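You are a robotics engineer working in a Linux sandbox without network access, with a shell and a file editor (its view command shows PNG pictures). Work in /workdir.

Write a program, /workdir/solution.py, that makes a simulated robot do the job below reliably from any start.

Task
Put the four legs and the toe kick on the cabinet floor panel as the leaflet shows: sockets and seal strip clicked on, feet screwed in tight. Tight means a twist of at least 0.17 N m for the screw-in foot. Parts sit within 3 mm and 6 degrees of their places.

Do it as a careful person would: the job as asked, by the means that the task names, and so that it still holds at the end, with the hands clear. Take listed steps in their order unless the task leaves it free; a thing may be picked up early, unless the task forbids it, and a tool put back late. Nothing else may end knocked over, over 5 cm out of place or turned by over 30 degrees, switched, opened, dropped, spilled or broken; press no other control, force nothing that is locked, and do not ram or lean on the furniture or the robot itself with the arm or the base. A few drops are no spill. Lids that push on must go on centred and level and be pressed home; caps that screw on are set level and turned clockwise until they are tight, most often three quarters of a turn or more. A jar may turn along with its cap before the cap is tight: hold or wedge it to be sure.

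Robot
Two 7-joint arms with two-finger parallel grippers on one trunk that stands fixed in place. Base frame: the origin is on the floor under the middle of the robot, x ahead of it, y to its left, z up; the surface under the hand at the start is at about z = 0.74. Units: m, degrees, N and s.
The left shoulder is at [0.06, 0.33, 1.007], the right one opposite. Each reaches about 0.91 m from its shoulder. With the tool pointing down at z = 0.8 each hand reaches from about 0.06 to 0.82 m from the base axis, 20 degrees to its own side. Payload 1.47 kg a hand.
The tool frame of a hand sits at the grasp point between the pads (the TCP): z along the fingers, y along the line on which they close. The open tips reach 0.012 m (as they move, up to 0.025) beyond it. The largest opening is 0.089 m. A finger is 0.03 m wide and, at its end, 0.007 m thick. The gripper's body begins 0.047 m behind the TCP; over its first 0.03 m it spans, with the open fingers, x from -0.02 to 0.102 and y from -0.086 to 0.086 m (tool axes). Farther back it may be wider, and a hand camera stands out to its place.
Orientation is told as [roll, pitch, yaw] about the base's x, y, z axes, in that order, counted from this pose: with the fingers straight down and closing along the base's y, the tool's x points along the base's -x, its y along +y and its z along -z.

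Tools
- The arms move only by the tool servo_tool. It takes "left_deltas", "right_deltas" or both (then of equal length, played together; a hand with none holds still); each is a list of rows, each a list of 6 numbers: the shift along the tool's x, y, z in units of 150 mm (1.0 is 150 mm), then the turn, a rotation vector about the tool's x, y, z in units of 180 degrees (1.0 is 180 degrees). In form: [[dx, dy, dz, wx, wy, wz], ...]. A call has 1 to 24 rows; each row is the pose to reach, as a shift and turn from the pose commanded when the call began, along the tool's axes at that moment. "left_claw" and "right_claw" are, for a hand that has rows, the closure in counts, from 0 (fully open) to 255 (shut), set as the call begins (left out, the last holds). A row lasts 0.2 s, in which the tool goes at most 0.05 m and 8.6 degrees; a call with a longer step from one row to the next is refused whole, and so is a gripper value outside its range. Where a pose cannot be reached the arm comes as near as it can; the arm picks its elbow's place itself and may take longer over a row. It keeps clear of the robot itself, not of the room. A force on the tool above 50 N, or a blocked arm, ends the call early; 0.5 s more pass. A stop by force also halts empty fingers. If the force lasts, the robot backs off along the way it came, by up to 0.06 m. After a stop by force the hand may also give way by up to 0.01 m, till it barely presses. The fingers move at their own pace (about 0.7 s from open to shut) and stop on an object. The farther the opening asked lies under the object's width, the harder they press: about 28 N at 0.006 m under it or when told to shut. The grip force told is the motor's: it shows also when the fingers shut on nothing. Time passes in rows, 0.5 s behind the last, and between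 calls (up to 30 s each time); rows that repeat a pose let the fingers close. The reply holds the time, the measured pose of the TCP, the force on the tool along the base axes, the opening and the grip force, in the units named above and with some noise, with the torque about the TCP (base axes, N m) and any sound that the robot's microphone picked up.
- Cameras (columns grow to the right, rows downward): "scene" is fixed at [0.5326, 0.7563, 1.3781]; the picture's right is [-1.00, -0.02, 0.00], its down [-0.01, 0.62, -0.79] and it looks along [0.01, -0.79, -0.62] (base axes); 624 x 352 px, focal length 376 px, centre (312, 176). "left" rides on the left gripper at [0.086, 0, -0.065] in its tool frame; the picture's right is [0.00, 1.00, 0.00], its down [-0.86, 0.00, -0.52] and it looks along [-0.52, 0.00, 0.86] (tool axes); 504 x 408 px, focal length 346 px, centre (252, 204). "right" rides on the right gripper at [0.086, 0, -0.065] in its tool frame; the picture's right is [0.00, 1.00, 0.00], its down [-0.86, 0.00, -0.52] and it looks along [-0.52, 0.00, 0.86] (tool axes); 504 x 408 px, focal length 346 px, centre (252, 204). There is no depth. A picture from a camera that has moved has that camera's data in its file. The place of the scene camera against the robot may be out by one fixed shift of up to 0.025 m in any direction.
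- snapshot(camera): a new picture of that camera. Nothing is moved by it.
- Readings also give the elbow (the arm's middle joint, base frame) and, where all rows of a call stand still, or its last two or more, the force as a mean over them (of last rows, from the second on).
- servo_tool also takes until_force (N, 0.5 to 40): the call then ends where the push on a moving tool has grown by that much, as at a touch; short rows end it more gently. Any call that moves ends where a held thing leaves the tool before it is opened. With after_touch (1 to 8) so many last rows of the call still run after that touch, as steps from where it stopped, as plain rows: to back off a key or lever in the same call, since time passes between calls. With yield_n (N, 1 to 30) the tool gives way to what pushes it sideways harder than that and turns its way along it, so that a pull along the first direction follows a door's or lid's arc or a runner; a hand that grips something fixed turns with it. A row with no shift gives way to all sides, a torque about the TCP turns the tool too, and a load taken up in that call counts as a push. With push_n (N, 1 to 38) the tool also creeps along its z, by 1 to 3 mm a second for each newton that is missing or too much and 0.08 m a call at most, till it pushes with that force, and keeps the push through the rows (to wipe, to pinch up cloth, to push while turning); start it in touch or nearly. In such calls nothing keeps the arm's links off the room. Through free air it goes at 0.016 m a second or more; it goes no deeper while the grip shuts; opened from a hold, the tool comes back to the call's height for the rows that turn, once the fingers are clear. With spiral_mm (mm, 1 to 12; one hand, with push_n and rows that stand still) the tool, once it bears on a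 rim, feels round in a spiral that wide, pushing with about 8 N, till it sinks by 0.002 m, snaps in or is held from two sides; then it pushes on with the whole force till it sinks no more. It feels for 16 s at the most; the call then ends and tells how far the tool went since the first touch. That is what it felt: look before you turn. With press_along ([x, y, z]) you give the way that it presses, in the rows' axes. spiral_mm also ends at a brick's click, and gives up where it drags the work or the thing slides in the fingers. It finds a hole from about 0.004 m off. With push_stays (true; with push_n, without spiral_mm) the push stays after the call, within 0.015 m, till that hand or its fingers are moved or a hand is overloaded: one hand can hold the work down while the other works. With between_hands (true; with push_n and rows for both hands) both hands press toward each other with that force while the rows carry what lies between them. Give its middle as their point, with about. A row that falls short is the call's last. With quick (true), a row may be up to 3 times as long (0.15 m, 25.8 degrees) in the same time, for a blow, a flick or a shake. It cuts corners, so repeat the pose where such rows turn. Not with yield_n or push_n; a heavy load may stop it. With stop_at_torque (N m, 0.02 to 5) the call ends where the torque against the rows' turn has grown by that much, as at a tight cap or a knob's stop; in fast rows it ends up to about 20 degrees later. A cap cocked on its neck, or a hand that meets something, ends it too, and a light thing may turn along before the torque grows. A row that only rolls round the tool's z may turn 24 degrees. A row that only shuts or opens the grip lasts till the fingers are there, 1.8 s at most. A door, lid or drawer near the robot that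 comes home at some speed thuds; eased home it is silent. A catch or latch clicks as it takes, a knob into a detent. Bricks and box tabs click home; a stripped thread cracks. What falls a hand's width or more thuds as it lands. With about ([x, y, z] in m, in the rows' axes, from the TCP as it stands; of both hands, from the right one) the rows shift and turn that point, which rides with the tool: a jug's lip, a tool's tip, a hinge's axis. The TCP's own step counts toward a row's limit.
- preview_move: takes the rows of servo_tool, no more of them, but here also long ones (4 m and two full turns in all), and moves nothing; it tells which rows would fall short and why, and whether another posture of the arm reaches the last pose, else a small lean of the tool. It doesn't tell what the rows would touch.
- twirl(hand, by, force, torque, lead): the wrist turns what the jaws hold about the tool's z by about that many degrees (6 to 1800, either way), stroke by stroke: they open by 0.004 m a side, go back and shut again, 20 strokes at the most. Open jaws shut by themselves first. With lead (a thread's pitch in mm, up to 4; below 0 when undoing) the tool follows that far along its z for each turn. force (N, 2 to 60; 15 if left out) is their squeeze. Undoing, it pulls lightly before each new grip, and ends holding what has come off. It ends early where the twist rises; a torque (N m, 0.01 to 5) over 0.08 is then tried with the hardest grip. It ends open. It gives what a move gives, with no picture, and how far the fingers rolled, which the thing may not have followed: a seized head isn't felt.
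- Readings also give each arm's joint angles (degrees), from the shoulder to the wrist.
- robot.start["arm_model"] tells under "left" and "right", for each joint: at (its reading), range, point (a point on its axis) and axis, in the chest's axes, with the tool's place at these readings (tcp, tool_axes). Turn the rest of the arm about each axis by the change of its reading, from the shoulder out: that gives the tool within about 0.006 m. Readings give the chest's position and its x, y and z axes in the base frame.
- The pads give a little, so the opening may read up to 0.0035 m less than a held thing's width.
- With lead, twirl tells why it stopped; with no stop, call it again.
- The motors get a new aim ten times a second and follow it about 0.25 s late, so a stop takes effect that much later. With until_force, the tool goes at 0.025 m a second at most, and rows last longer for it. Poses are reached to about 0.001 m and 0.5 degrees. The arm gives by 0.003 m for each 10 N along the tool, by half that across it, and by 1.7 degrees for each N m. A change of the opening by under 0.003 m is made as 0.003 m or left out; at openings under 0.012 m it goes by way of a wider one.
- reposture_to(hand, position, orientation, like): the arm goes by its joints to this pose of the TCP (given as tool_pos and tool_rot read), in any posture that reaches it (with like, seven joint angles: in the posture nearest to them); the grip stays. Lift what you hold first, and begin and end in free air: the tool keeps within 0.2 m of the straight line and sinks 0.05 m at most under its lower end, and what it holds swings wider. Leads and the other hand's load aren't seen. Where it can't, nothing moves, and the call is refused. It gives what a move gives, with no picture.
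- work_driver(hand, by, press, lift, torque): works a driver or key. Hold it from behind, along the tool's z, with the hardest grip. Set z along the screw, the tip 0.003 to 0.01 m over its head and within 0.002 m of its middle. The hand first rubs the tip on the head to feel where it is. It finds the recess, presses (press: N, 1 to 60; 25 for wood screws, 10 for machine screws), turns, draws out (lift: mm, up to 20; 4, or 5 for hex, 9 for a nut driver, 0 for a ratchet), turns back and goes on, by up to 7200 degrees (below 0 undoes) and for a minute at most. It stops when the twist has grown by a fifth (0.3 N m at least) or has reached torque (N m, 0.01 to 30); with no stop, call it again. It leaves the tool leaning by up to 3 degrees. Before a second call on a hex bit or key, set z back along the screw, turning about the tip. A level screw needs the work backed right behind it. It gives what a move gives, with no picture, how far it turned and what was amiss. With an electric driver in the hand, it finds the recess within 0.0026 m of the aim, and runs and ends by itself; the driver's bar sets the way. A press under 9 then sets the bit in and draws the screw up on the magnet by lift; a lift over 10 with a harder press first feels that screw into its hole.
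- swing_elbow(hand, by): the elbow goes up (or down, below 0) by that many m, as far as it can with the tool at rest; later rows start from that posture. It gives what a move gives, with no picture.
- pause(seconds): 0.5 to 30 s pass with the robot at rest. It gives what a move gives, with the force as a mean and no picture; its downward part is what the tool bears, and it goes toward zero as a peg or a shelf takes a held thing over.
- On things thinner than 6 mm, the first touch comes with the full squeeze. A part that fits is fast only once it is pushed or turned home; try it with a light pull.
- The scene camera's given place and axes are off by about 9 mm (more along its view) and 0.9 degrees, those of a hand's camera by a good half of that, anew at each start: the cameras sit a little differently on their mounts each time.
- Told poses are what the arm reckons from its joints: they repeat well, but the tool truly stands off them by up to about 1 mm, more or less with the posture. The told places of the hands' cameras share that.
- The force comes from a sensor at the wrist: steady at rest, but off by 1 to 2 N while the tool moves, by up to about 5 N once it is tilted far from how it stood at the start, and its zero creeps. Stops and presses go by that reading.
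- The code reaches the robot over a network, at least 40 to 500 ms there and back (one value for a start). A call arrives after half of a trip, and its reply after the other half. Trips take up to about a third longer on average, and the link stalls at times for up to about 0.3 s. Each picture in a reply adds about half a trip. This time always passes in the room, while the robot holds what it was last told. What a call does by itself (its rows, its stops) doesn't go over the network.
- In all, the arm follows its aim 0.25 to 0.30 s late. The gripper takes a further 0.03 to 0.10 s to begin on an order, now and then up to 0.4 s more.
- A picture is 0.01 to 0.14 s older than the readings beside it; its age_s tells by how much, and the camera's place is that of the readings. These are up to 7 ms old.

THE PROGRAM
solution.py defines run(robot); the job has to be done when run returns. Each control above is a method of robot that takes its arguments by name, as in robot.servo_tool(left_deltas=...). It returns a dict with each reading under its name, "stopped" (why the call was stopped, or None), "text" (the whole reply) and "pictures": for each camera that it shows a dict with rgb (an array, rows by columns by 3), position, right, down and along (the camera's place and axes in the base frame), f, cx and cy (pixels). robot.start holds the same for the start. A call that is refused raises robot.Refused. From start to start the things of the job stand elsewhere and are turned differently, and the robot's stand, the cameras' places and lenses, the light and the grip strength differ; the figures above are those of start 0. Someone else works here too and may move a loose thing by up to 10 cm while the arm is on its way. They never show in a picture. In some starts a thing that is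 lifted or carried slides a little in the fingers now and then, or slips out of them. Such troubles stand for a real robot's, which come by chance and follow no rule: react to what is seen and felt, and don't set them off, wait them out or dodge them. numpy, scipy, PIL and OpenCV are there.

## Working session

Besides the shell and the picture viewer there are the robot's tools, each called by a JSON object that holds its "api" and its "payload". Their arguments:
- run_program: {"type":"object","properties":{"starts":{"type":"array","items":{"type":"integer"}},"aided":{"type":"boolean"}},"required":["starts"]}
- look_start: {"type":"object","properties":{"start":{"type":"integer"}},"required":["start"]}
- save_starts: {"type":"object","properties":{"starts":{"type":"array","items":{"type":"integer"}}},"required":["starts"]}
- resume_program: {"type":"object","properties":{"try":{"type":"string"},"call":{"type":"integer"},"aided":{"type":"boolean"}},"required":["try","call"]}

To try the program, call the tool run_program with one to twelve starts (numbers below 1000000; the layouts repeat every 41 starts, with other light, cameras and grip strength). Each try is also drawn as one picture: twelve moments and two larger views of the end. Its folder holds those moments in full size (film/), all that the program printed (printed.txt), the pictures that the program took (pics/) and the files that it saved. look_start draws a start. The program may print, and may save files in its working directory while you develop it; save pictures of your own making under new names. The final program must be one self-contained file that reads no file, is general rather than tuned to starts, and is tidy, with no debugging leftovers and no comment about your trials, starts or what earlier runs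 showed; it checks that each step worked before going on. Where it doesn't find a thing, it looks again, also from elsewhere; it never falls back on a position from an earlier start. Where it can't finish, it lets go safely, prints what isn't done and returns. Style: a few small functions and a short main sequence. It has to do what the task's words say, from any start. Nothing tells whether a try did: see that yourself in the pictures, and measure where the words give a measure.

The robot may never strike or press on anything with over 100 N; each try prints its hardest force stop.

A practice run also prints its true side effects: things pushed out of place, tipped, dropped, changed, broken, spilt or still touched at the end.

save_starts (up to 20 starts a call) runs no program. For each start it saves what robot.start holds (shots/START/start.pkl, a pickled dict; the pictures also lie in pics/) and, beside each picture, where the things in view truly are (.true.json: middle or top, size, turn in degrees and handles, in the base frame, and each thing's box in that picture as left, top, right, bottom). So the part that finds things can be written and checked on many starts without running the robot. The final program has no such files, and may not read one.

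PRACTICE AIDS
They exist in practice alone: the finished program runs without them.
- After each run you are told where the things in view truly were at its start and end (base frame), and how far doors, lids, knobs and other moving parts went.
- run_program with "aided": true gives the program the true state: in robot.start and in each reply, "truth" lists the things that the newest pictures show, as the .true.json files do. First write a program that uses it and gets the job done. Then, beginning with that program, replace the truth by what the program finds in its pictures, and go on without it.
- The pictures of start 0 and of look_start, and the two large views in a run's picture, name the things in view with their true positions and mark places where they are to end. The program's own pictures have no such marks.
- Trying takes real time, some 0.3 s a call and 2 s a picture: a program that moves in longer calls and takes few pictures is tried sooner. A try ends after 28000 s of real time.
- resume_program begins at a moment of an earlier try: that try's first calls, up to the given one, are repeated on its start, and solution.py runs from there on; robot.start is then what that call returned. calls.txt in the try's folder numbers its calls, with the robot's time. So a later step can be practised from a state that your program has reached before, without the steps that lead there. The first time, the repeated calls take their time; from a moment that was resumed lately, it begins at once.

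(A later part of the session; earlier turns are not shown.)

{"api": "run_program", "payload": {"starts": [96,30,31,32,33,34,35,36,37,38,39,40]}}

```text
start 96: the program ran to its end; ended at 1593 s after 865 calls; force stops 0; side effects: none; picture: runs/030_start96/film.png
truly, at the start (base frame, m): cabinet floor panel middle [0.548, 0.048, 0.749], turned -89.0 degrees; leg tube middle [0.458, -0.177, 0.782], turned -90.0 degrees; leg tube middle [0.536, -0.177, 0.782], turned -90.0 degrees; leg tube middle [0.614, -0.177, 0.782], turned -90.0 degrees; leg tube middle [0.692, -0.177, 0.782], turned -90.0 degrees; toe kick clip middle [0.663, 0.363, 0.768], turned -89.0 degrees; toe kick clip middle [0.665, 0.273, 0.768], turned -89.0 degrees; toe kick middle [0.572, 0.438, 0.796], turned -179.0 degrees; leg socket middle [0.393, 0.374, 0.757], turned -90.0 degrees; screw-in foot middle [0.458, -0.257, 0.768], turned -90.0 degrees; leg socket middle [0.465, 0.268, 0.766], turned -89.0 degrees; screw-in foot middle [0.536, -0.257, 0.768], turned -90.0 degrees; leg socket middle [0.554, 0.36, 0.766], turned -89.0 degrees; screw-in foot middle [0.614, -0.257, 0.768], turned -90.0 degrees; leg socket middle [0.557, 0.27, 0.766], turned -89.0 degrees; screw-in foot middle [0.692, -0.257, 0.768], turned -90.0 degrees
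truly, at the end (base frame, m): cabinet floor panel middle [0.547, 0.048, 0.749], turned -89.0 degrees; leg tube middle [0.645, 0.155, 0.8], turned 0.0 degrees; leg tube middle [0.491, 0.152, 0.8], turned 91.0 degrees; leg tube middle [0.494, -0.058, 0.8], turned -90.0 degrees; toe kick clip middle [0.489, -0.058, 0.79], turned -89.0 degrees; toe kick clip middle [0.485, 0.152, 0.79], turned -89.0 degrees; toe kick middle [0.455, 0.046, 0.806], turned -89.0 degrees; leg socket middle [0.49, 0.152, 0.765], turned -89.0 degrees; screw-in foot middle [0.645, 0.155, 0.836], turned 176.0 degrees; leg socket middle [0.649, -0.055, 0.765], turned -89.0 degrees; screw-in foot middle [0.649, -0.055, 0.836], turned 86.0 degrees; leg socket middle [0.645, 0.155, 0.765], turned 91.0 degrees; screw-in foot middle [0.491, 0.152, 0.836], turned 174.0 degrees; leg socket middle [0.494, -0.058, 0.764], turned 91.0 degrees; screw-in foot middle [0.494, -0.058, 0.836], turned 85.0 degrees; seal strip middle [0.45, 0.046, 0.853], turned 91.0 degrees
Trying again: the socket slipped out of the fingers.
All parts are in their places.

start 30: the program ran to its end; ended at 1270 s after 732 calls; force stops 0; side effects: none; picture: runs/030_start30/film.png
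truly, at the start (base frame, m): cabinet floor panel middle [0.501, 0.026, 0.749], turned -90.0 degrees; leg tube middle [0.415, -0.237, 0.782], turned -92.0 degrees; leg tube middle [0.493, -0.24, 0.782], turned -92.0 degrees; leg tube middle [0.571, -0.243, 0.782], turned -92.0 degrees; leg tube middle [0.649, -0.246, 0.782], turned -92.0 degrees; toe kick clip middle [0.603, 0.325, 0.768], turned -91.0 degrees; toe kick clip middle [0.602, 0.235, 0.768], turned -91.0 degrees; toe kick middle [0.515, 0.403, 0.796], turned 179.0 degrees; leg socket middle [0.402, 0.328, 0.766], turned -91.0 degrees; screw-in foot middle [0.412, -0.317, 0.768], turned -92.0 degrees; leg socket middle [0.401, 0.238, 0.766], turned -91.0 degrees; screw-in foot middle [0.49, -0.32, 0.768], turned -92.0 degrees; leg socket middle [0.494, 0.326, 0.766], turned -91.0 degrees; screw-in foot middle [0.568, -0.323, 0.768], turned -92.0 degrees; leg socket middle [0.493, 0.236, 0.766], turned -91.0 degrees; screw-in foot middle [0.646, -0.326, 0.768], turned -92.0 degrees
truly, at the end (base frame, m): cabinet floor panel middle [0.502, 0.027, 0.749], turned -90.0 degrees; leg tube middle [0.601, -0.079, 0.8], turned -91.0 degrees; leg tube middle [0.447, 0.133, 0.8], turned 89.0 degrees; leg tube middle [0.446, -0.078, 0.8], turned 89.0 degrees; leg tube middle [0.602, 0.131, 0.8], turned -1.0 degrees; toe kick clip middle [0.441, -0.078, 0.79], turned -91.0 degrees; toe kick clip middle [0.441, 0.133, 0.79], turned -90.0 degrees; toe kick middle [0.408, 0.028, 0.806], turned -90.0 degrees; leg socket middle [0.446, -0.078, 0.764], turned -90.0 degrees; screw-in foot middle [0.602, 0.131, 0.836], turned 173.0 degrees; leg socket middle [0.601, -0.079, 0.765], turned -90.0 degrees; screw-in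 foot middle [0.601, -0.079, 0.836], turned 82.0 degrees; leg socket middle [0.602, 0.131, 0.764], turned 90.0 degrees; screw-in foot middle [0.446, -0.078, 0.836], turned -8.0 degrees; leg socket middle [0.447, 0.132, 0.765], turned -90.0 degrees; screw-in foot middle [0.447, 0.133, 0.836], turned 172.0 degrees
All parts are in their places.

start 31: the program ran to its end; ended at 1489 s after 804 calls; force stops 0; side effects: none; picture: runs/030_start31/film.png
truly, at the start (base frame, m): cabinet floor panel middle [0.635, -0.041, 0.749], turned -87.0 degrees; leg tube middle [0.512, -0.271, 0.782], turned -91.0 degrees; leg tube middle [0.59, -0.272, 0.782], turned -91.0 degrees; leg tube middle [0.668, -0.273, 0.782], turned -91.0 degrees; leg tube middle [0.746, -0.274, 0.782], turned -91.0 degrees; toe kick clip middle [0.696, 0.278, 0.768], turned -90.0 degrees; toe kick clip middle [0.695, 0.188, 0.768], turned -90.0 degrees; toe kick middle [0.607, 0.356, 0.796], turned 180.0 degrees; leg socket middle [0.495, 0.279, 0.766], turned -90.0 degrees; screw-in foot middle [0.511, -0.351, 0.768], turned -91.0 degrees; leg socket middle [0.494, 0.189, 0.766], turned -90.0 degrees; screw-in foot middle [0.589, -0.352, 0.768], turned -91.0 degrees; leg socket middle [0.587, 0.279, 0.766], turned -90.0 degrees; screw-in foot middle [0.667, -0.353, 0.768], turned -91.0 degrees; leg socket middle [0.586, 0.189, 0.766], turned -90.0 degrees; screw-in foot middle [0.745, -0.354, 0.768], turned -91.0 degrees
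truly, at the end (base frame, m): cabinet floor panel middle [0.636, -0.041, 0.749], turned -87.0 degrees; leg tube middle [0.73, 0.07, 0.8], turned 2.0 degrees; leg tube middle [0.742, -0.14, 0.8], turned -178.0 degrees; leg tube middle [0.587, -0.149, 0.8], turned 93.0 degrees; leg tube middle [0.576, 0.061, 0.8], turned 93.0 degrees; toe kick clip middle [0.57, 0.06, 0.79], turned -87.0 degrees; toe kick clip middle [0.582, -0.149, 0.79], turned -86.0 degrees; toe kick middle [0.544, -0.046, 0.806], turned -87.0 degrees; leg socket middle [0.587, -0.149, 0.764], turned -87.0 degrees; screw-in foot middle [0.742, -0.14, 0.836], turned 177.0 degrees; leg socket middle [0.73, 0.07, 0.764], turned -87.0 degrees; screw-in foot middle [0.587, -0.149, 0.836], turned -1.0 degrees; leg socket middle [0.575, 0.061, 0.764], turned 93.0 degrees; screw-in foot middle [0.576, 0.061, 0.836], turned 176.0 degrees; leg socket middle [0.742, -0.14, 0.764], turned -87.0 degrees; screw-in foot middle [0.73, 0.07, 0.836], turned 84.0 degrees
All parts are in their places.

start 32: the program ran to its end; ended at 1273 s after 740 calls; force stops 0; side effects: none; picture: runs/030_start32/film.png
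truly, at the start (base frame, m): cabinet floor panel middle [0.609, -0.007, 0.749], turned -93.0 degrees; leg tube middle [0.508, -0.227, 0.782], turned -90.0 degrees; leg tube middle [0.586, -0.227, 0.782], turned -90.0 degrees; leg tube middle [0.664, -0.227, 0.782], turned -90.0 degrees; leg tube middle [0.742, -0.227, 0.782], turned -90.0 degrees; toe kick clip middle [0.722, 0.303, 0.768], turned -91.0 degrees; toe kick clip middle [0.72, 0.213, 0.768], turned -91.0 degrees; toe kick middle [0.635, 0.382, 0.796], turned 179.0 degrees; leg socket middle [0.522, 0.308, 0.766], turned -91.0 degrees; screw-in foot middle [0.508, -0.307, 0.768], turned -90.0 degrees; leg socket middle [0.52, 0.218, 0.766], turned -91.0 degrees; screw-in foot middle [0.586, -0.307, 0.768], turned -90.0 degrees; leg socket middle [0.614, 0.305, 0.766], turned -91.0 degrees; screw-in foot middle [0.664, -0.307, 0.768], turned -90.0 degrees; leg socket middle [0.611, 0.216, 0.766], turned -91.0 degrees; screw-in foot middle [0.742, -0.307, 0.768], turned -90.0 degrees
truly, at the end (base frame, m): cabinet floor panel middle [0.61, -0.006, 0.749], turned -93.0 degrees; leg tube middle [0.715, 0.093, 0.8], turned -4.0 degrees; leg tube middle [0.55, -0.109, 0.8], turned -93.0 degrees; leg tube middle [0.705, -0.116, 0.8], turned -94.0 degrees; leg tube middle [0.561, 0.101, 0.8], turned 86.0 degrees; toe kick clip middle [0.555, 0.101, 0.79], turned -93.0 degrees; toe kick clip middle [0.545, -0.108, 0.79], turned -93.0 degrees; toe kick middle [0.518, -0.003, 0.806], turned -93.0 degrees; leg socket middle [0.55, -0.108, 0.764], turned -93.0 degrees; screw-in foot middle [0.715, 0.093, 0.836], turned 171.0 degrees; leg socket middle [0.705, -0.116, 0.765], turned -93.0 degrees; screw-in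 foot middle [0.561, 0.101, 0.836], turned -100.0 degrees; leg socket middle [0.561, 0.101, 0.765], turned 87.0 degrees; screw-in foot middle [0.705, -0.116, 0.836], turned 80.0 degrees; leg socket middle [0.715, 0.093, 0.764], turned -93.0 degrees; screw-in foot middle [0.55, -0.109, 0.836], turned 80.0 degrees
All parts are in their places.

start 33: the program ran to its end; ended at 1505 s after 790 calls; force stops 0; side effects: none; picture: runs/030_start33/film.png
truly, at the start (base frame, m): cabinet floor panel middle [0.634, 0.058, 0.749], turned -93.0 degrees; leg tube middle [0.506, -0.185, 0.782], turned -88.0 degrees; leg tube middle [0.584, -0.182, 0.782], turned -88.0 degrees; leg tube middle [0.662, -0.179, 0.782], turned -88.0 degrees; leg tube middle [0.74, -0.176, 0.782], turned -88.0 degrees; toe kick clip middle [0.718, 0.389, 0.768], turned -86.0 degrees; toe kick clip middle [0.725, 0.299, 0.768], turned -86.0 degrees; toe kick middle [0.623, 0.459, 0.796], turned -176.0 degrees; leg socket middle [0.518, 0.374, 0.766], turned -86.0 degrees; screw-in foot middle [0.509, -0.265, 0.768], turned -88.0 degrees; leg socket middle [0.524, 0.284, 0.766], turned -86.0 degrees; screw-in foot middle [0.587, -0.262, 0.768], turned -88.0 degrees; leg socket middle [0.609, 0.381, 0.766], turned -86.0 degrees; screw-in foot middle [0.665, -0.259, 0.768], turned -88.0 degrees; leg socket middle [0.616, 0.291, 0.766], turned -86.0 degrees; screw-in foot middle [0.743, -0.256, 0.768], turned -88.0 degrees
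truly, at the end (base frame, m): cabinet floor panel middle [0.634, 0.058, 0.749], turned -93.0 degrees; leg tube middle [0.727, -0.053, 0.8], turned 176.0 degrees; leg tube middle [0.739, 0.157, 0.8], turned -4.0 degrees; leg tube middle [0.585, 0.166, 0.8], turned -93.0 degrees; leg tube middle [0.573, -0.043, 0.8], turned 176.0 degrees; toe kick clip middle [0.567, -0.043, 0.79], turned -94.0 degrees; toe kick clip middle [0.579, 0.167, 0.79], turned -94.0 degrees; toe kick middle [0.541, 0.064, 0.806], turned -93.0 degrees; leg socket middle [0.585, 0.166, 0.765], turned 87.0 degrees; screw-in foot middle [0.739, 0.157, 0.836], turned 169.0 degrees; leg socket middle [0.727, -0.053, 0.764], turned -93.0 degrees; screw-in foot middle [0.585, 0.166, 0.836], turned 172.0 degrees; leg socket middle [0.573, -0.044, 0.765], turned -93.0 degrees; screw-in foot middle [0.573, -0.043, 0.836], turned -98.0 degrees; leg socket middle [0.739, 0.157, 0.764], turned -93.0 degrees; screw-in foot middle [0.727, -0.053, 0.836], turned 171.0 degrees
All parts are in their places.

start 34: the program ran to its end; ended at 1919 s after 860 calls; force stops 0; side effects: none; picture: runs/030_start34/film.png
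truly, at the start (base frame, m): cabinet floor panel middle [0.591, -0.061, 0.749], turned -94.0 degrees; leg tube middle [0.455, -0.291, 0.782], turned -90.0 degrees; leg tube middle [0.533, -0.29, 0.782], turned -90.0 degrees; leg tube middle [0.611, -0.289, 0.782], turned -90.0 degrees; leg tube middle [0.689, -0.289, 0.782], turned -90.0 degrees; toe kick clip middle [0.665, 0.256, 0.768], turned -91.0 degrees; toe kick clip middle [0.663, 0.166, 0.768], turned -91.0 degrees; toe kick middle [0.578, 0.335, 0.796], turned 179.0 degrees; leg socket middle [0.403, 0.251, 0.759], turned -91.0 degrees; screw-in foot middle [0.456, -0.371, 0.768], turned -90.0 degrees; leg socket middle [0.462, 0.171, 0.766], turned -91.0 degrees; screw-in foot middle [0.534, -0.37, 0.768], turned -90.0 degrees; leg socket middle [0.557, 0.259, 0.766], turned -91.0 degrees; screw-in foot middle [0.612, -0.369, 0.768], turned -90.0 degrees; leg socket middle [0.554, 0.169, 0.766], turned -91.0 degrees; screw-in foot middle [0.69, -0.369, 0.768], turned -90.0 degrees
truly, at the end (base frame, m): cabinet floor panel middle [0.592, -0.062, 0.749], turned -94.0 degrees; leg tube middle [0.7, 0.035, 0.8], turned -5.0 degrees; leg tube middle [0.53, -0.163, 0.8], turned -94.0 degrees; leg tube middle [0.684, -0.174, 0.8], turned -95.0 degrees; leg tube middle [0.545, 0.047, 0.8], turned 86.0 degrees; toe kick clip middle [0.54, 0.047, 0.79], turned -93.0 degrees; toe kick clip middle [0.524, -0.162, 0.79], turned -94.0 degrees; toe kick middle [0.499, -0.055, 0.806], turned -94.0 degrees; leg socket middle [0.7, 0.035, 0.764], turned -94.0 degrees; screw-in foot middle [0.7, 0.035, 0.836], turned 170.0 degrees; leg socket middle [0.684, -0.174, 0.765], turned 86.0 degrees; screw-in foot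 middle [0.684, -0.175, 0.836], turned 77.0 degrees; leg socket middle [0.545, 0.047, 0.764], turned 86.0 degrees; screw-in foot middle [0.545, 0.047, 0.836], turned 169.0 degrees; leg socket middle [0.529, -0.163, 0.765], turned 86.0 degrees; screw-in foot middle [0.53, -0.163, 0.836], turned 78.0 degrees
All parts are in their places.

start 35: the program ran to its end; ended at 1609 s after 862 calls; force stops 0; side effects: none; picture: runs/030_start35/film.png
truly, at the start (base frame, m): cabinet floor panel middle [0.608, 0.015, 0.749], turned 93.0 degrees; leg tube middle [0.515, -0.222, 0.782], turned -92.0 degrees; leg tube middle [0.593, -0.225, 0.782], turned -92.0 degrees; leg tube middle [0.671, -0.227, 0.782], turned -92.0 degrees; leg tube middle [0.749, -0.23, 0.782], turned -92.0 degrees; toe kick clip middle [0.709, 0.335, 0.768], turned -94.0 degrees; toe kick clip middle [0.704, 0.245, 0.768], turned -94.0 degrees; toe kick middle [0.625, 0.418, 0.796], turned 176.0 degrees; leg socket middle [0.509, 0.348, 0.766], turned -94.0 degrees; screw-in foot middle [0.512, -0.302, 0.768], turned -92.0 degrees; leg socket middle [0.503, 0.258, 0.766], turned -94.0 degrees; screw-in foot middle [0.59, -0.305, 0.768], turned -92.0 degrees; leg socket middle [0.601, 0.342, 0.766], turned -94.0 degrees; screw-in foot middle [0.668, -0.307, 0.768], turned -92.0 degrees; leg socket middle [0.595, 0.252, 0.766], turned -94.0 degrees; screw-in foot middle [0.746, -0.31, 0.768], turned -92.0 degrees
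truly, at the end (base frame, m): cabinet floor panel middle [0.607, 0.015, 0.749], turned 93.0 degrees; leg tube middle [0.657, 0.122, 0.8], turned 3.0 degrees; leg tube middle [0.512, -0.094, 0.8], turned -88.0 degrees; leg tube middle [0.667, -0.087, 0.8], turned -88.0 degrees; leg tube middle [0.503, 0.116, 0.8], turned 2.0 degrees; toe kick clip middle [0.663, 0.123, 0.79], turned 93.0 degrees; toe kick clip middle [0.674, -0.087, 0.79], turned 93.0 degrees; toe kick middle [0.701, 0.019, 0.806], turned 93.0 degrees; leg socket middle [0.658, 0.122, 0.764], turned 93.0 degrees; screw-in foot middle [0.503, 0.116, 0.837], turned -95.0 degrees; leg socket middle [0.667, -0.087, 0.765], turned -87.0 degrees; screw-in foot middle [0.667, -0.087, 0.836], turned -2.0 degrees; leg socket middle [0.512, -0.094, 0.765], turned -87.0 degrees; screw-in foot middle [0.512, -0.094, 0.836], turned 85.0 degrees; leg socket middle [0.503, 0.116, 0.765], turned -87.0 degrees; screw-in foot middle [0.657, 0.122, 0.836], turned 177.0 degrees
Trying again: the fingers shut to 0.000 m on the clip.
All parts are in their places.

start 36: the program ran to its end; ended at 2020 s after 899 calls; force stops 0; side effects: none; picture: runs/030_start36/film.png
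truly, at the start (base frame, m): cabinet floor panel middle [0.561, -0.087, 0.749], turned -89.0 degrees; leg tube middle [0.463, -0.332, 0.782], turned -92.0 degrees; leg tube middle [0.541, -0.334, 0.782], turned -92.0 degrees; leg tube middle [0.619, -0.336, 0.782], turned -92.0 degrees; leg tube middle [0.697, -0.338, 0.782], turned -92.0 degrees; toe kick clip middle [0.664, 0.215, 0.768], turned -90.0 degrees; toe kick clip middle [0.664, 0.125, 0.768], turned -90.0 degrees; toe kick middle [0.575, 0.292, 0.796], turned -180.0 degrees; leg socket middle [0.4, 0.219, 0.758], turned -90.0 degrees; screw-in foot middle [0.461, -0.412, 0.768], turned -92.0 degrees; leg socket middle [0.463, 0.125, 0.766], turned -90.0 degrees; screw-in foot middle [0.539, -0.414, 0.768], turned -92.0 degrees; leg socket middle [0.555, 0.215, 0.766], turned -90.0 degrees; screw-in foot middle [0.617, -0.416, 0.768], turned -92.0 degrees; leg socket middle [0.555, 0.125, 0.766], turned -90.0 degrees; screw-in foot middle [0.695, -0.418, 0.768], turned -92.0 degrees
truly, at the end (base frame, m): cabinet floor panel middle [0.561, -0.088, 0.749], turned -89.0 degrees; leg tube middle [0.508, -0.194, 0.8], turned -90.0 degrees; leg tube middle [0.659, 0.019, 0.8], turned 0.0 degrees; leg tube middle [0.663, -0.191, 0.8], turned -90.0 degrees; leg tube middle [0.504, 0.016, 0.8], turned 90.0 degrees; toe kick clip middle [0.497, 0.016, 0.79], turned -90.0 degrees; toe kick clip middle [0.501, -0.194, 0.79], turned -90.0 degrees; toe kick middle [0.466, -0.089, 0.806], turned -89.0 degrees; leg socket middle [0.508, -0.194, 0.764], turned -89.0 degrees; screw-in foot middle [0.504, 0.016, 0.836], turned 176.0 degrees; leg socket middle [0.663, -0.191, 0.765], turned -89.0 degrees; screw-in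 foot middle [0.663, -0.191, 0.836], turned 144.0 degrees; leg socket middle [0.504, 0.016, 0.764], turned 91.0 degrees; screw-in foot middle [0.508, -0.194, 0.836], turned -6.0 degrees; leg socket middle [0.659, 0.019, 0.765], turned -89.0 degrees; screw-in foot middle [0.659, 0.019, 0.836], turned 176.0 degrees
Trying again: the socket slipped out of the fingers.
Trying again: the socket slipped out of the fingers.
All parts are in their places.

start 37: the program ran to its end; ended at 1852 s after 847 calls; force stops 0; side effects: none; picture: runs/030_start37/film.png
truly, at the start (base frame, m): cabinet floor panel middle [0.542, 0.0, 0.749], turned -90.0 degrees; leg tube middle [0.458, -0.227, 0.782], turned -90.0 degrees; leg tube middle [0.536, -0.227, 0.782], turned -90.0 degrees; leg tube middle [0.614, -0.227, 0.782], turned -90.0 degrees; leg tube middle [0.692, -0.227, 0.782], turned -90.0 degrees; toe kick clip middle [0.664, 0.346, 0.768], turned -92.0 degrees; toe kick clip middle [0.661, 0.256, 0.768], turned -92.0 degrees; toe kick middle [0.578, 0.426, 0.796], turned 178.0 degrees; leg socket middle [0.463, 0.353, 0.766], turned -92.0 degrees; screw-in foot middle [0.458, -0.307, 0.768], turned -90.0 degrees; leg socket middle [0.46, 0.263, 0.766], turned -92.0 degrees; screw-in foot middle [0.536, -0.307, 0.768], turned -90.0 degrees; leg socket middle [0.555, 0.35, 0.766], turned -92.0 degrees; screw-in foot middle [0.614, -0.307, 0.768], turned -90.0 degrees; leg socket middle [0.552, 0.26, 0.766], turned -92.0 degrees; screw-in foot middle [0.692, -0.307, 0.768], turned -90.0 degrees
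truly, at the end (base frame, m): cabinet floor panel middle [0.543, 0.001, 0.749], turned -90.0 degrees; leg tube middle [0.488, 0.106, 0.8], turned 90.0 degrees; leg tube middle [0.488, -0.104, 0.8], turned 89.0 degrees; toe kick clip middle [0.482, -0.104, 0.79], turned -88.0 degrees; toe kick clip middle [0.482, 0.106, 0.79], turned -89.0 degrees; toe kick middle [0.45, 0.001, 0.806], turned -90.0 degrees; leg socket middle [0.488, -0.104, 0.764], turned -90.0 degrees; screw-in foot middle [0.488, 0.106, 0.836], turned 174.0 degrees; leg socket middle [0.643, -0.104, 0.764], turned -90.0 degrees; leg socket middle [0.488, 0.106, 0.765], turned 90.0 degrees; screw-in foot middle [0.488, -0.104, 0.836], turned 82.0 degrees; seal strip middle [0.445, 0.001, 0.853], turned 90.0 degrees; socket board middle [0.575, 0.339, 0.75], turned -92.0 degrees; leg board middle [0.575, -0.305, 0.758], turned -90.0 degrees
Trying again: the tube is not where it was.
All parts are in their places.

start 38: the program ran to its end; ended at 1647 s after 878 calls; force stops 0; side effects: none; picture: runs/030_start38/film.png
truly, at the start (base frame, m): cabinet floor panel middle [0.563, -0.082, 0.749], turned -91.0 degrees; leg tube middle [0.458, -0.327, 0.782], turned -90.0 degrees; leg tube middle [0.536, -0.327, 0.782], turned -90.0 degrees; leg tube middle [0.614, -0.327, 0.782], turned -90.0 degrees; leg tube middle [0.692, -0.327, 0.782], turned -90.0 degrees; toe kick clip middle [0.669, 0.228, 0.768], turned -94.0 degrees; toe kick clip middle [0.662, 0.138, 0.768], turned -94.0 degrees; toe kick middle [0.586, 0.311, 0.796], turned 176.0 degrees; leg socket middle [0.468, 0.243, 0.766], turned -94.0 degrees; screw-in foot middle [0.458, -0.407, 0.768],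 turned -90.0 degrees; leg socket middle [0.461, 0.154, 0.766], turned -94.0 degrees; screw-in foot middle [0.536, -0.407, 0.768], turned -90.0 degrees; leg socket middle [0.56, 0.236, 0.766], turned -94.0 degrees; screw-in foot middle [0.614, -0.407, 0.768], turned -90.0 degrees; leg socket middle [0.553, 0.146, 0.766], turned -94.0 degrees; screw-in foot middle [0.692, -0.407, 0.768], turned -90.0 degrees
truly, at the end (base frame, m): cabinet floor panel middle [0.562, -0.082, 0.749], turned -91.0 degrees; leg tube middle [0.505, -0.185, 0.8], turned 88.0 degrees; leg tube middle [0.659, -0.189, 0.8], turned -92.0 degrees; leg tube middle [0.664, 0.021, 0.8], turned -2.0 degrees; leg tube middle [0.509, 0.025, 0.8], turned 89.0 degrees; toe kick clip middle [0.504, 0.025, 0.79], turned -92.0 degrees; toe kick clip middle [0.499, -0.185, 0.79], turned -92.0 degrees; toe kick middle [0.469, -0.079, 0.806], turned -91.0 degrees; leg socket middle [0.664, 0.021, 0.764], turned 89.0 degrees; screw-in foot middle [0.659, -0.189, 0.836], turned 171.0 degrees; leg socket middle [0.659, -0.189, 0.764], turned 89.0 degrees; screw-in foot middle [0.509, 0.025, 0.836], turned 171.0 degrees; leg socket middle [0.509, 0.025, 0.764], turned 89.0 degrees; screw-in foot middle [0.664, 0.021, 0.836], turned 168.0 degrees; leg socket middle [0.505, -0.185, 0.764], turned 89.0 degrees; screw-in foot middle [0.505, -0.185, 0.836], turned -10.0 degrees
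Trying again: the socket slipped out of the fingers.
All parts are in their places.

start 39: the program ran to its end; ended at 1860 s after 802 calls; force stops 0; side effects: none; picture: runs/030_start39/film.png
truly, at the start (base frame, m): cabinet floor panel middle [0.62, 0.05, 0.749], turned -90.0 degrees; leg tube middle [0.584, -0.181, 0.782], turned -86.0 degrees; leg tube middle [0.662, -0.175, 0.782], turned -86.0 degrees; leg tube middle [0.739, -0.169, 0.782], turned -86.0 degrees; toe kick clip middle [0.714, 0.365, 0.768], turned -90.0 degrees; toe kick clip middle [0.714, 0.275, 0.768], turned -90.0 degrees; toe kick middle [0.625, 0.442, 0.796], turned -180.0 degrees; leg socket middle [0.513, 0.365, 0.766], turned -90.0 degrees; screw-in foot middle [0.512, -0.266, 0.768], turned -86.0 degrees; leg socket middle [0.445, 0.245, 0.757], turned 90.0 degrees; screw-in foot middle [0.59, -0.26, 0.768], turned -86.0 degrees; leg socket middle [0.605, 0.365, 0.766], turned -90.0 degrees; screw-in foot middle [0.667, -0.255, 0.768], turned -86.0 degrees; leg socket middle [0.605, 0.275, 0.766], turned -90.0 degrees; screw-in foot middle [0.745, -0.249, 0.768], turned -86.0 degrees; seal strip middle [0.635, -0.34, 0.774], turned 4.0 degrees
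truly, at the end (base frame, m): cabinet floor panel middle [0.619, 0.05, 0.749], turned -90.0 degrees; leg tube middle [0.719, -0.055, 0.8], turned -1.0 degrees; leg tube middle [0.72, 0.155, 0.8], turned -1.0 degrees; leg tube middle [0.564, 0.155, 0.8], turned -91.0 degrees; leg tube middle [0.564, -0.055, 0.8], turned 179.0 degrees; toe kick clip middle [0.558, 0.155, 0.79], turned -91.0 degrees; toe kick clip middle [0.558, -0.054, 0.79], turned -92.0 degrees; toe kick middle [0.525, 0.051, 0.806], turned -90.0 degrees; leg socket middle [0.565, 0.155, 0.764], turned 90.0 degrees; screw-in foot middle [0.72, 0.155, 0.836], turned 172.0 degrees; leg socket middle [0.719, -0.055, 0.764], turned 90.0 degrees; screw-in foot middle [0.719, -0.055, 0.836], turned 171.0 degrees; leg socket middle [0.564, -0.055, 0.765], turned -90.0 degrees; screw-in foot middle [0.564, 0.155, 0.836], turned 173.0 degrees; leg socket middle [0.72, 0.155, 0.764], turned -90.0 degrees; screw-in foot middle [0.564, -0.055, 0.836], turned 83.0 degrees
All parts are in their places.

start 40: the program ran to its end; ended at 1613 s after 772 calls; force stops 0; side effects: none; picture: runs/030_start40/film.png
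truly, at the start (base frame, m): cabinet floor panel middle [0.561, 0.07, 0.749], turned -89.0 degrees; leg tube middle [0.458, -0.177, 0.782], turned -90.0 degrees; leg tube middle [0.536, -0.177, 0.782], turned -90.0 degrees; leg tube middle [0.614, -0.177, 0.782], turned -90.0 degrees; leg tube middle [0.692, -0.177, 0.782], turned -90.0 degrees; toe kick clip middle [0.654, 0.388, 0.768], turned -87.0 degrees; toe kick clip middle [0.658, 0.298, 0.768], turned -87.0 degrees; toe kick middle [0.562, 0.461, 0.796], turned -177.0 degrees; leg socket middle [0.454, 0.379, 0.766], turned -87.0 degrees; screw-in foot middle [0.458, -0.257, 0.768], turned -90.0 degrees; leg socket middle [0.458, 0.289, 0.766], turned -87.0 degrees; screw-in foot middle [0.536, -0.257, 0.768], turned -90.0 degrees; leg socket middle [0.545, 0.383, 0.766], turned -87.0 degrees; screw-in foot middle [0.614, -0.257, 0.768], turned -90.0 degrees; leg socket middle [0.549, 0.293, 0.766], turned -87.0 degrees; screw-in foot middle [0.692, -0.257, 0.768], turned -90.0 degrees
truly, at the end (base frame, m): cabinet floor panel middle [0.56, 0.07, 0.749], turned -89.0 degrees; leg tube middle [0.663, -0.033, 0.8], turned -90.0 degrees; leg tube middle [0.658, 0.177, 0.8], turned 0.0 degrees; leg tube middle [0.508, -0.036, 0.8], turned -89.0 degrees; leg tube middle [0.503, 0.174, 0.8], turned 91.0 degrees; toe kick clip middle [0.497, 0.174, 0.79], turned -89.0 degrees; toe kick clip middle [0.501, -0.036, 0.79], turned -89.0 degrees; toe kick middle [0.467, 0.068, 0.806], turned -89.0 degrees; leg socket middle [0.508, -0.036, 0.765], turned -89.0 degrees; screw-in foot middle [0.658, 0.177, 0.836], turned 173.0 degrees; leg socket middle [0.663, -0.033, 0.764], turned -89.0 degrees; screw-in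 foot middle [0.508, -0.036, 0.836], turned -95.0 degrees; leg socket middle [0.658, 0.177, 0.764], turned 91.0 degrees; screw-in foot middle [0.503, 0.174, 0.836], turned -95.0 degrees; leg socket middle [0.503, 0.174, 0.764], turned -89.0 degrees; screw-in foot middle [0.663, -0.033, 0.836], turned 85.0 degrees
All parts are in their places.
```

```bash
cd /workdir && cmp solution.py dev/final_030.py && echo unchanged; ls runs/030_start37/film; python3 - <<'EOF'
import glob,os,cv2,numpy as np
ims=[]
for s in [96]+list(range(30,41)):
    fs=sorted(glob.glob(f'runs/030_start{s}/pics/*.png'),key=lambda f:int(os.path.basename(f).split('_')[0]))
    im=cv2.imread(fs[-1]); im=(255*(im/255)**0.65).astype(np.uint8)
    cv2.putText(im,f'start {s}',(5,22),0,0.7,(0,255,255),2); ims.append(im)
cv2.imwrite('dev/end_hand.png',np.vstack([np.hstack(ims[i:i+4]) for i in range(0,12,4)]))
EOF
```

```text
unchanged
00_0s.png
01_46s.png
02_98s.png
03_160s.png
04_260s.png
05_406s.png
06_660s.png
07_813s.png
08_1000s.png
09_1236s.png
10_1523s.png
11_1852s.png
```

View /workdir/dev/end_hand.png

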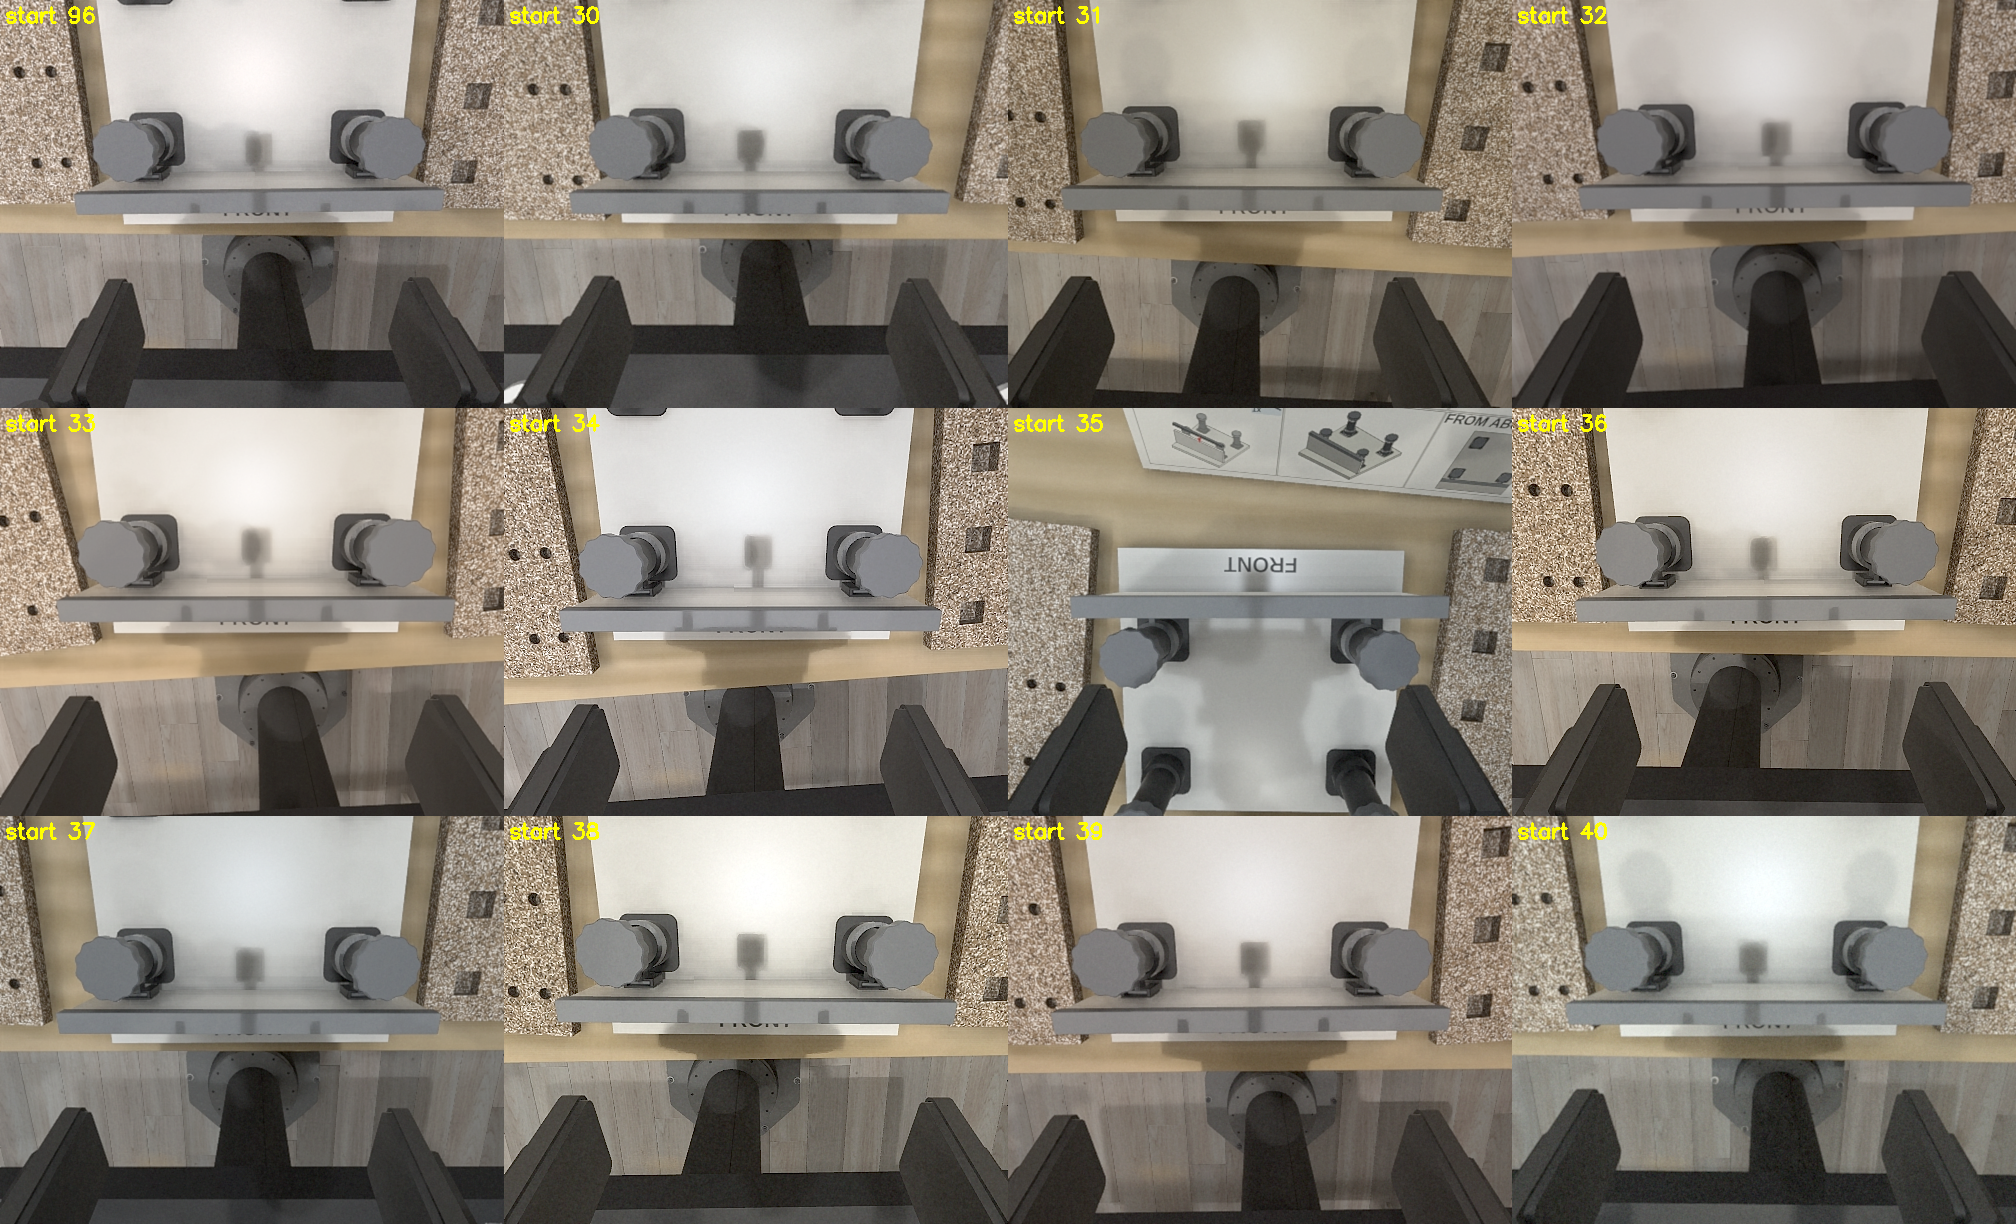

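View /workdir/runs/030_start37/film.png

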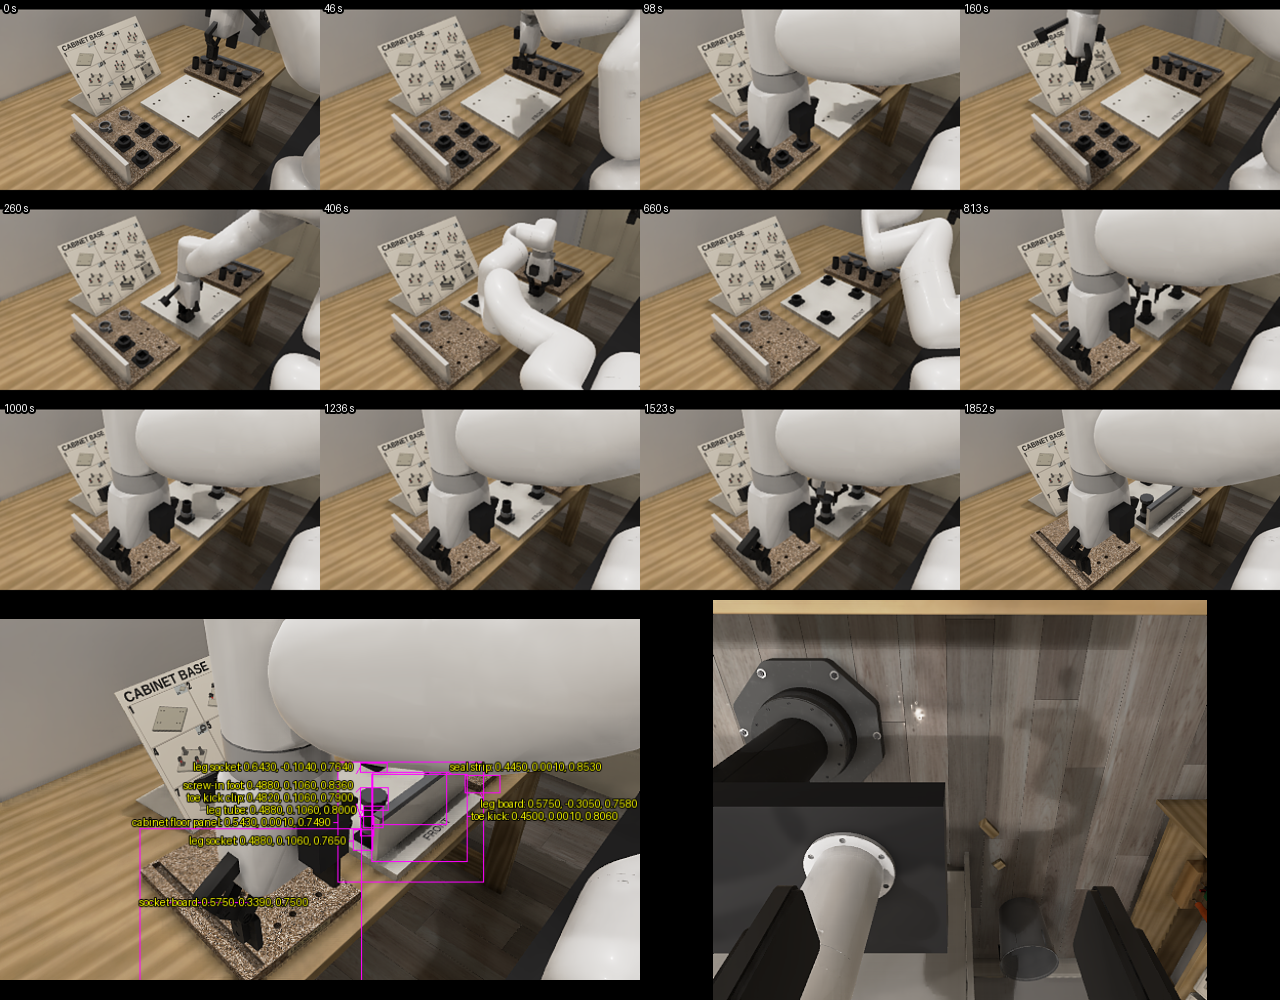

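```bash
cd /workdir && sed -n '1,3p;700,703p' runs/030_start37/calls.txt | cut -c1-260; grep -ciE "snap\b|heard" runs/030_start37/calls.txt; python3 - <<'EOF'
import glob,os,cv2,numpy as np
fs=sorted(glob.glob('runs/030_start37/pics/*.png'),key=lambda f:int(os.path.basename(f).split('_')[0]))
ims=[]
for f in fs[-24:]:
    im=cv2.imread(f); im=(255*(im/255)**0.6).astype(np.uint8); im=cv2.resize(im,(336,272),interpolation=cv2.INTER_AREA)
    cv2.putText(im,os.path.basename(f),(5,18),0,0.5,(0,255,255),1); ims.append(im)
cv2.imwrite('dev/m.png',np.vstack([np.hstack(ims[i:i+6]) for i in range(0,24,6)]))
EOF
for r in runs/028_*; do awk -v r=$r '/----- screw/{f=1;m=0} f&&/servo_tool/{split($0,a," \\| "); split(a[2],b," "); gsub(/[\[\]]/,"",b[4]); split(b[4],c,","); if(c[3]>m)m=c[3]} /# top/{printf "%.2f ", m; f=0} END{print r}' $r/log.txt; done
```

```text
1 3.3 s reposture_to
2 6.9 s reposture_to
3 10.7 s servo_tool
700 1521.5 s servo_tool
701 1523.1 s servo_tool
702 1524.7 s servo_tool
703 1526.3 s servo_tool
0
0.27 0.30 0.26 0.26 runs/028_start101
0.27 0.26 0.28 0.27 runs/028_start103
0.28 0.26 0.28 0.29 runs/028_start104
0.28 0.26 0.27 0.29 runs/028_start22
0.28 0.26 0.27 0.26 runs/028_start63
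0.27 0.27 0.26 0.29 runs/028_start67
0.27 0.26 0.26 0.32 runs/028_start82
0.26 0.29 0.27 0.30 runs/028_start88
0.27 0.26 0.26 0.27 runs/028_start90
0.28 0.30 0.26 0.26 runs/028_start93
0.29 0.29 0.30 0.29 runs/028_start96
0.28 0.26 0.27 0.28 runs/028_start99
```

View /workdir/dev/m.png

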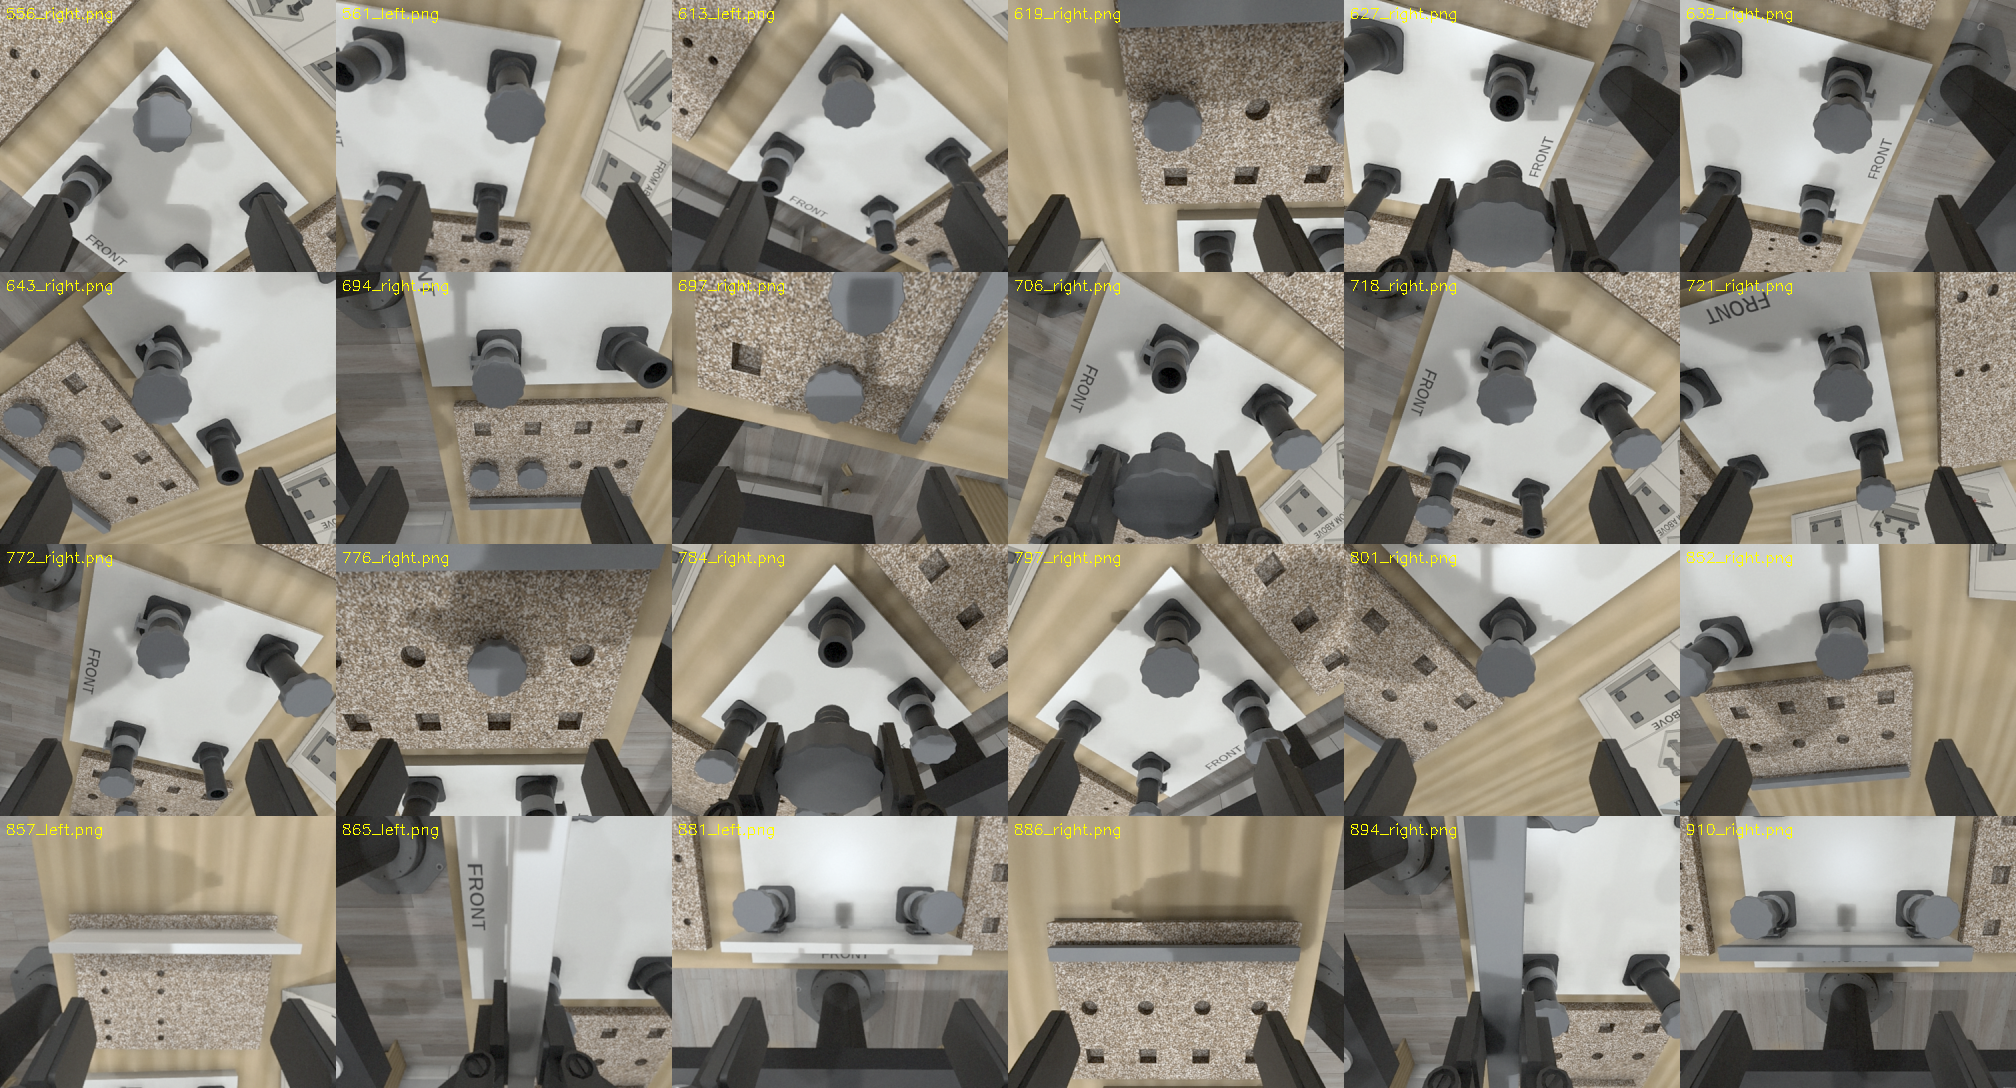

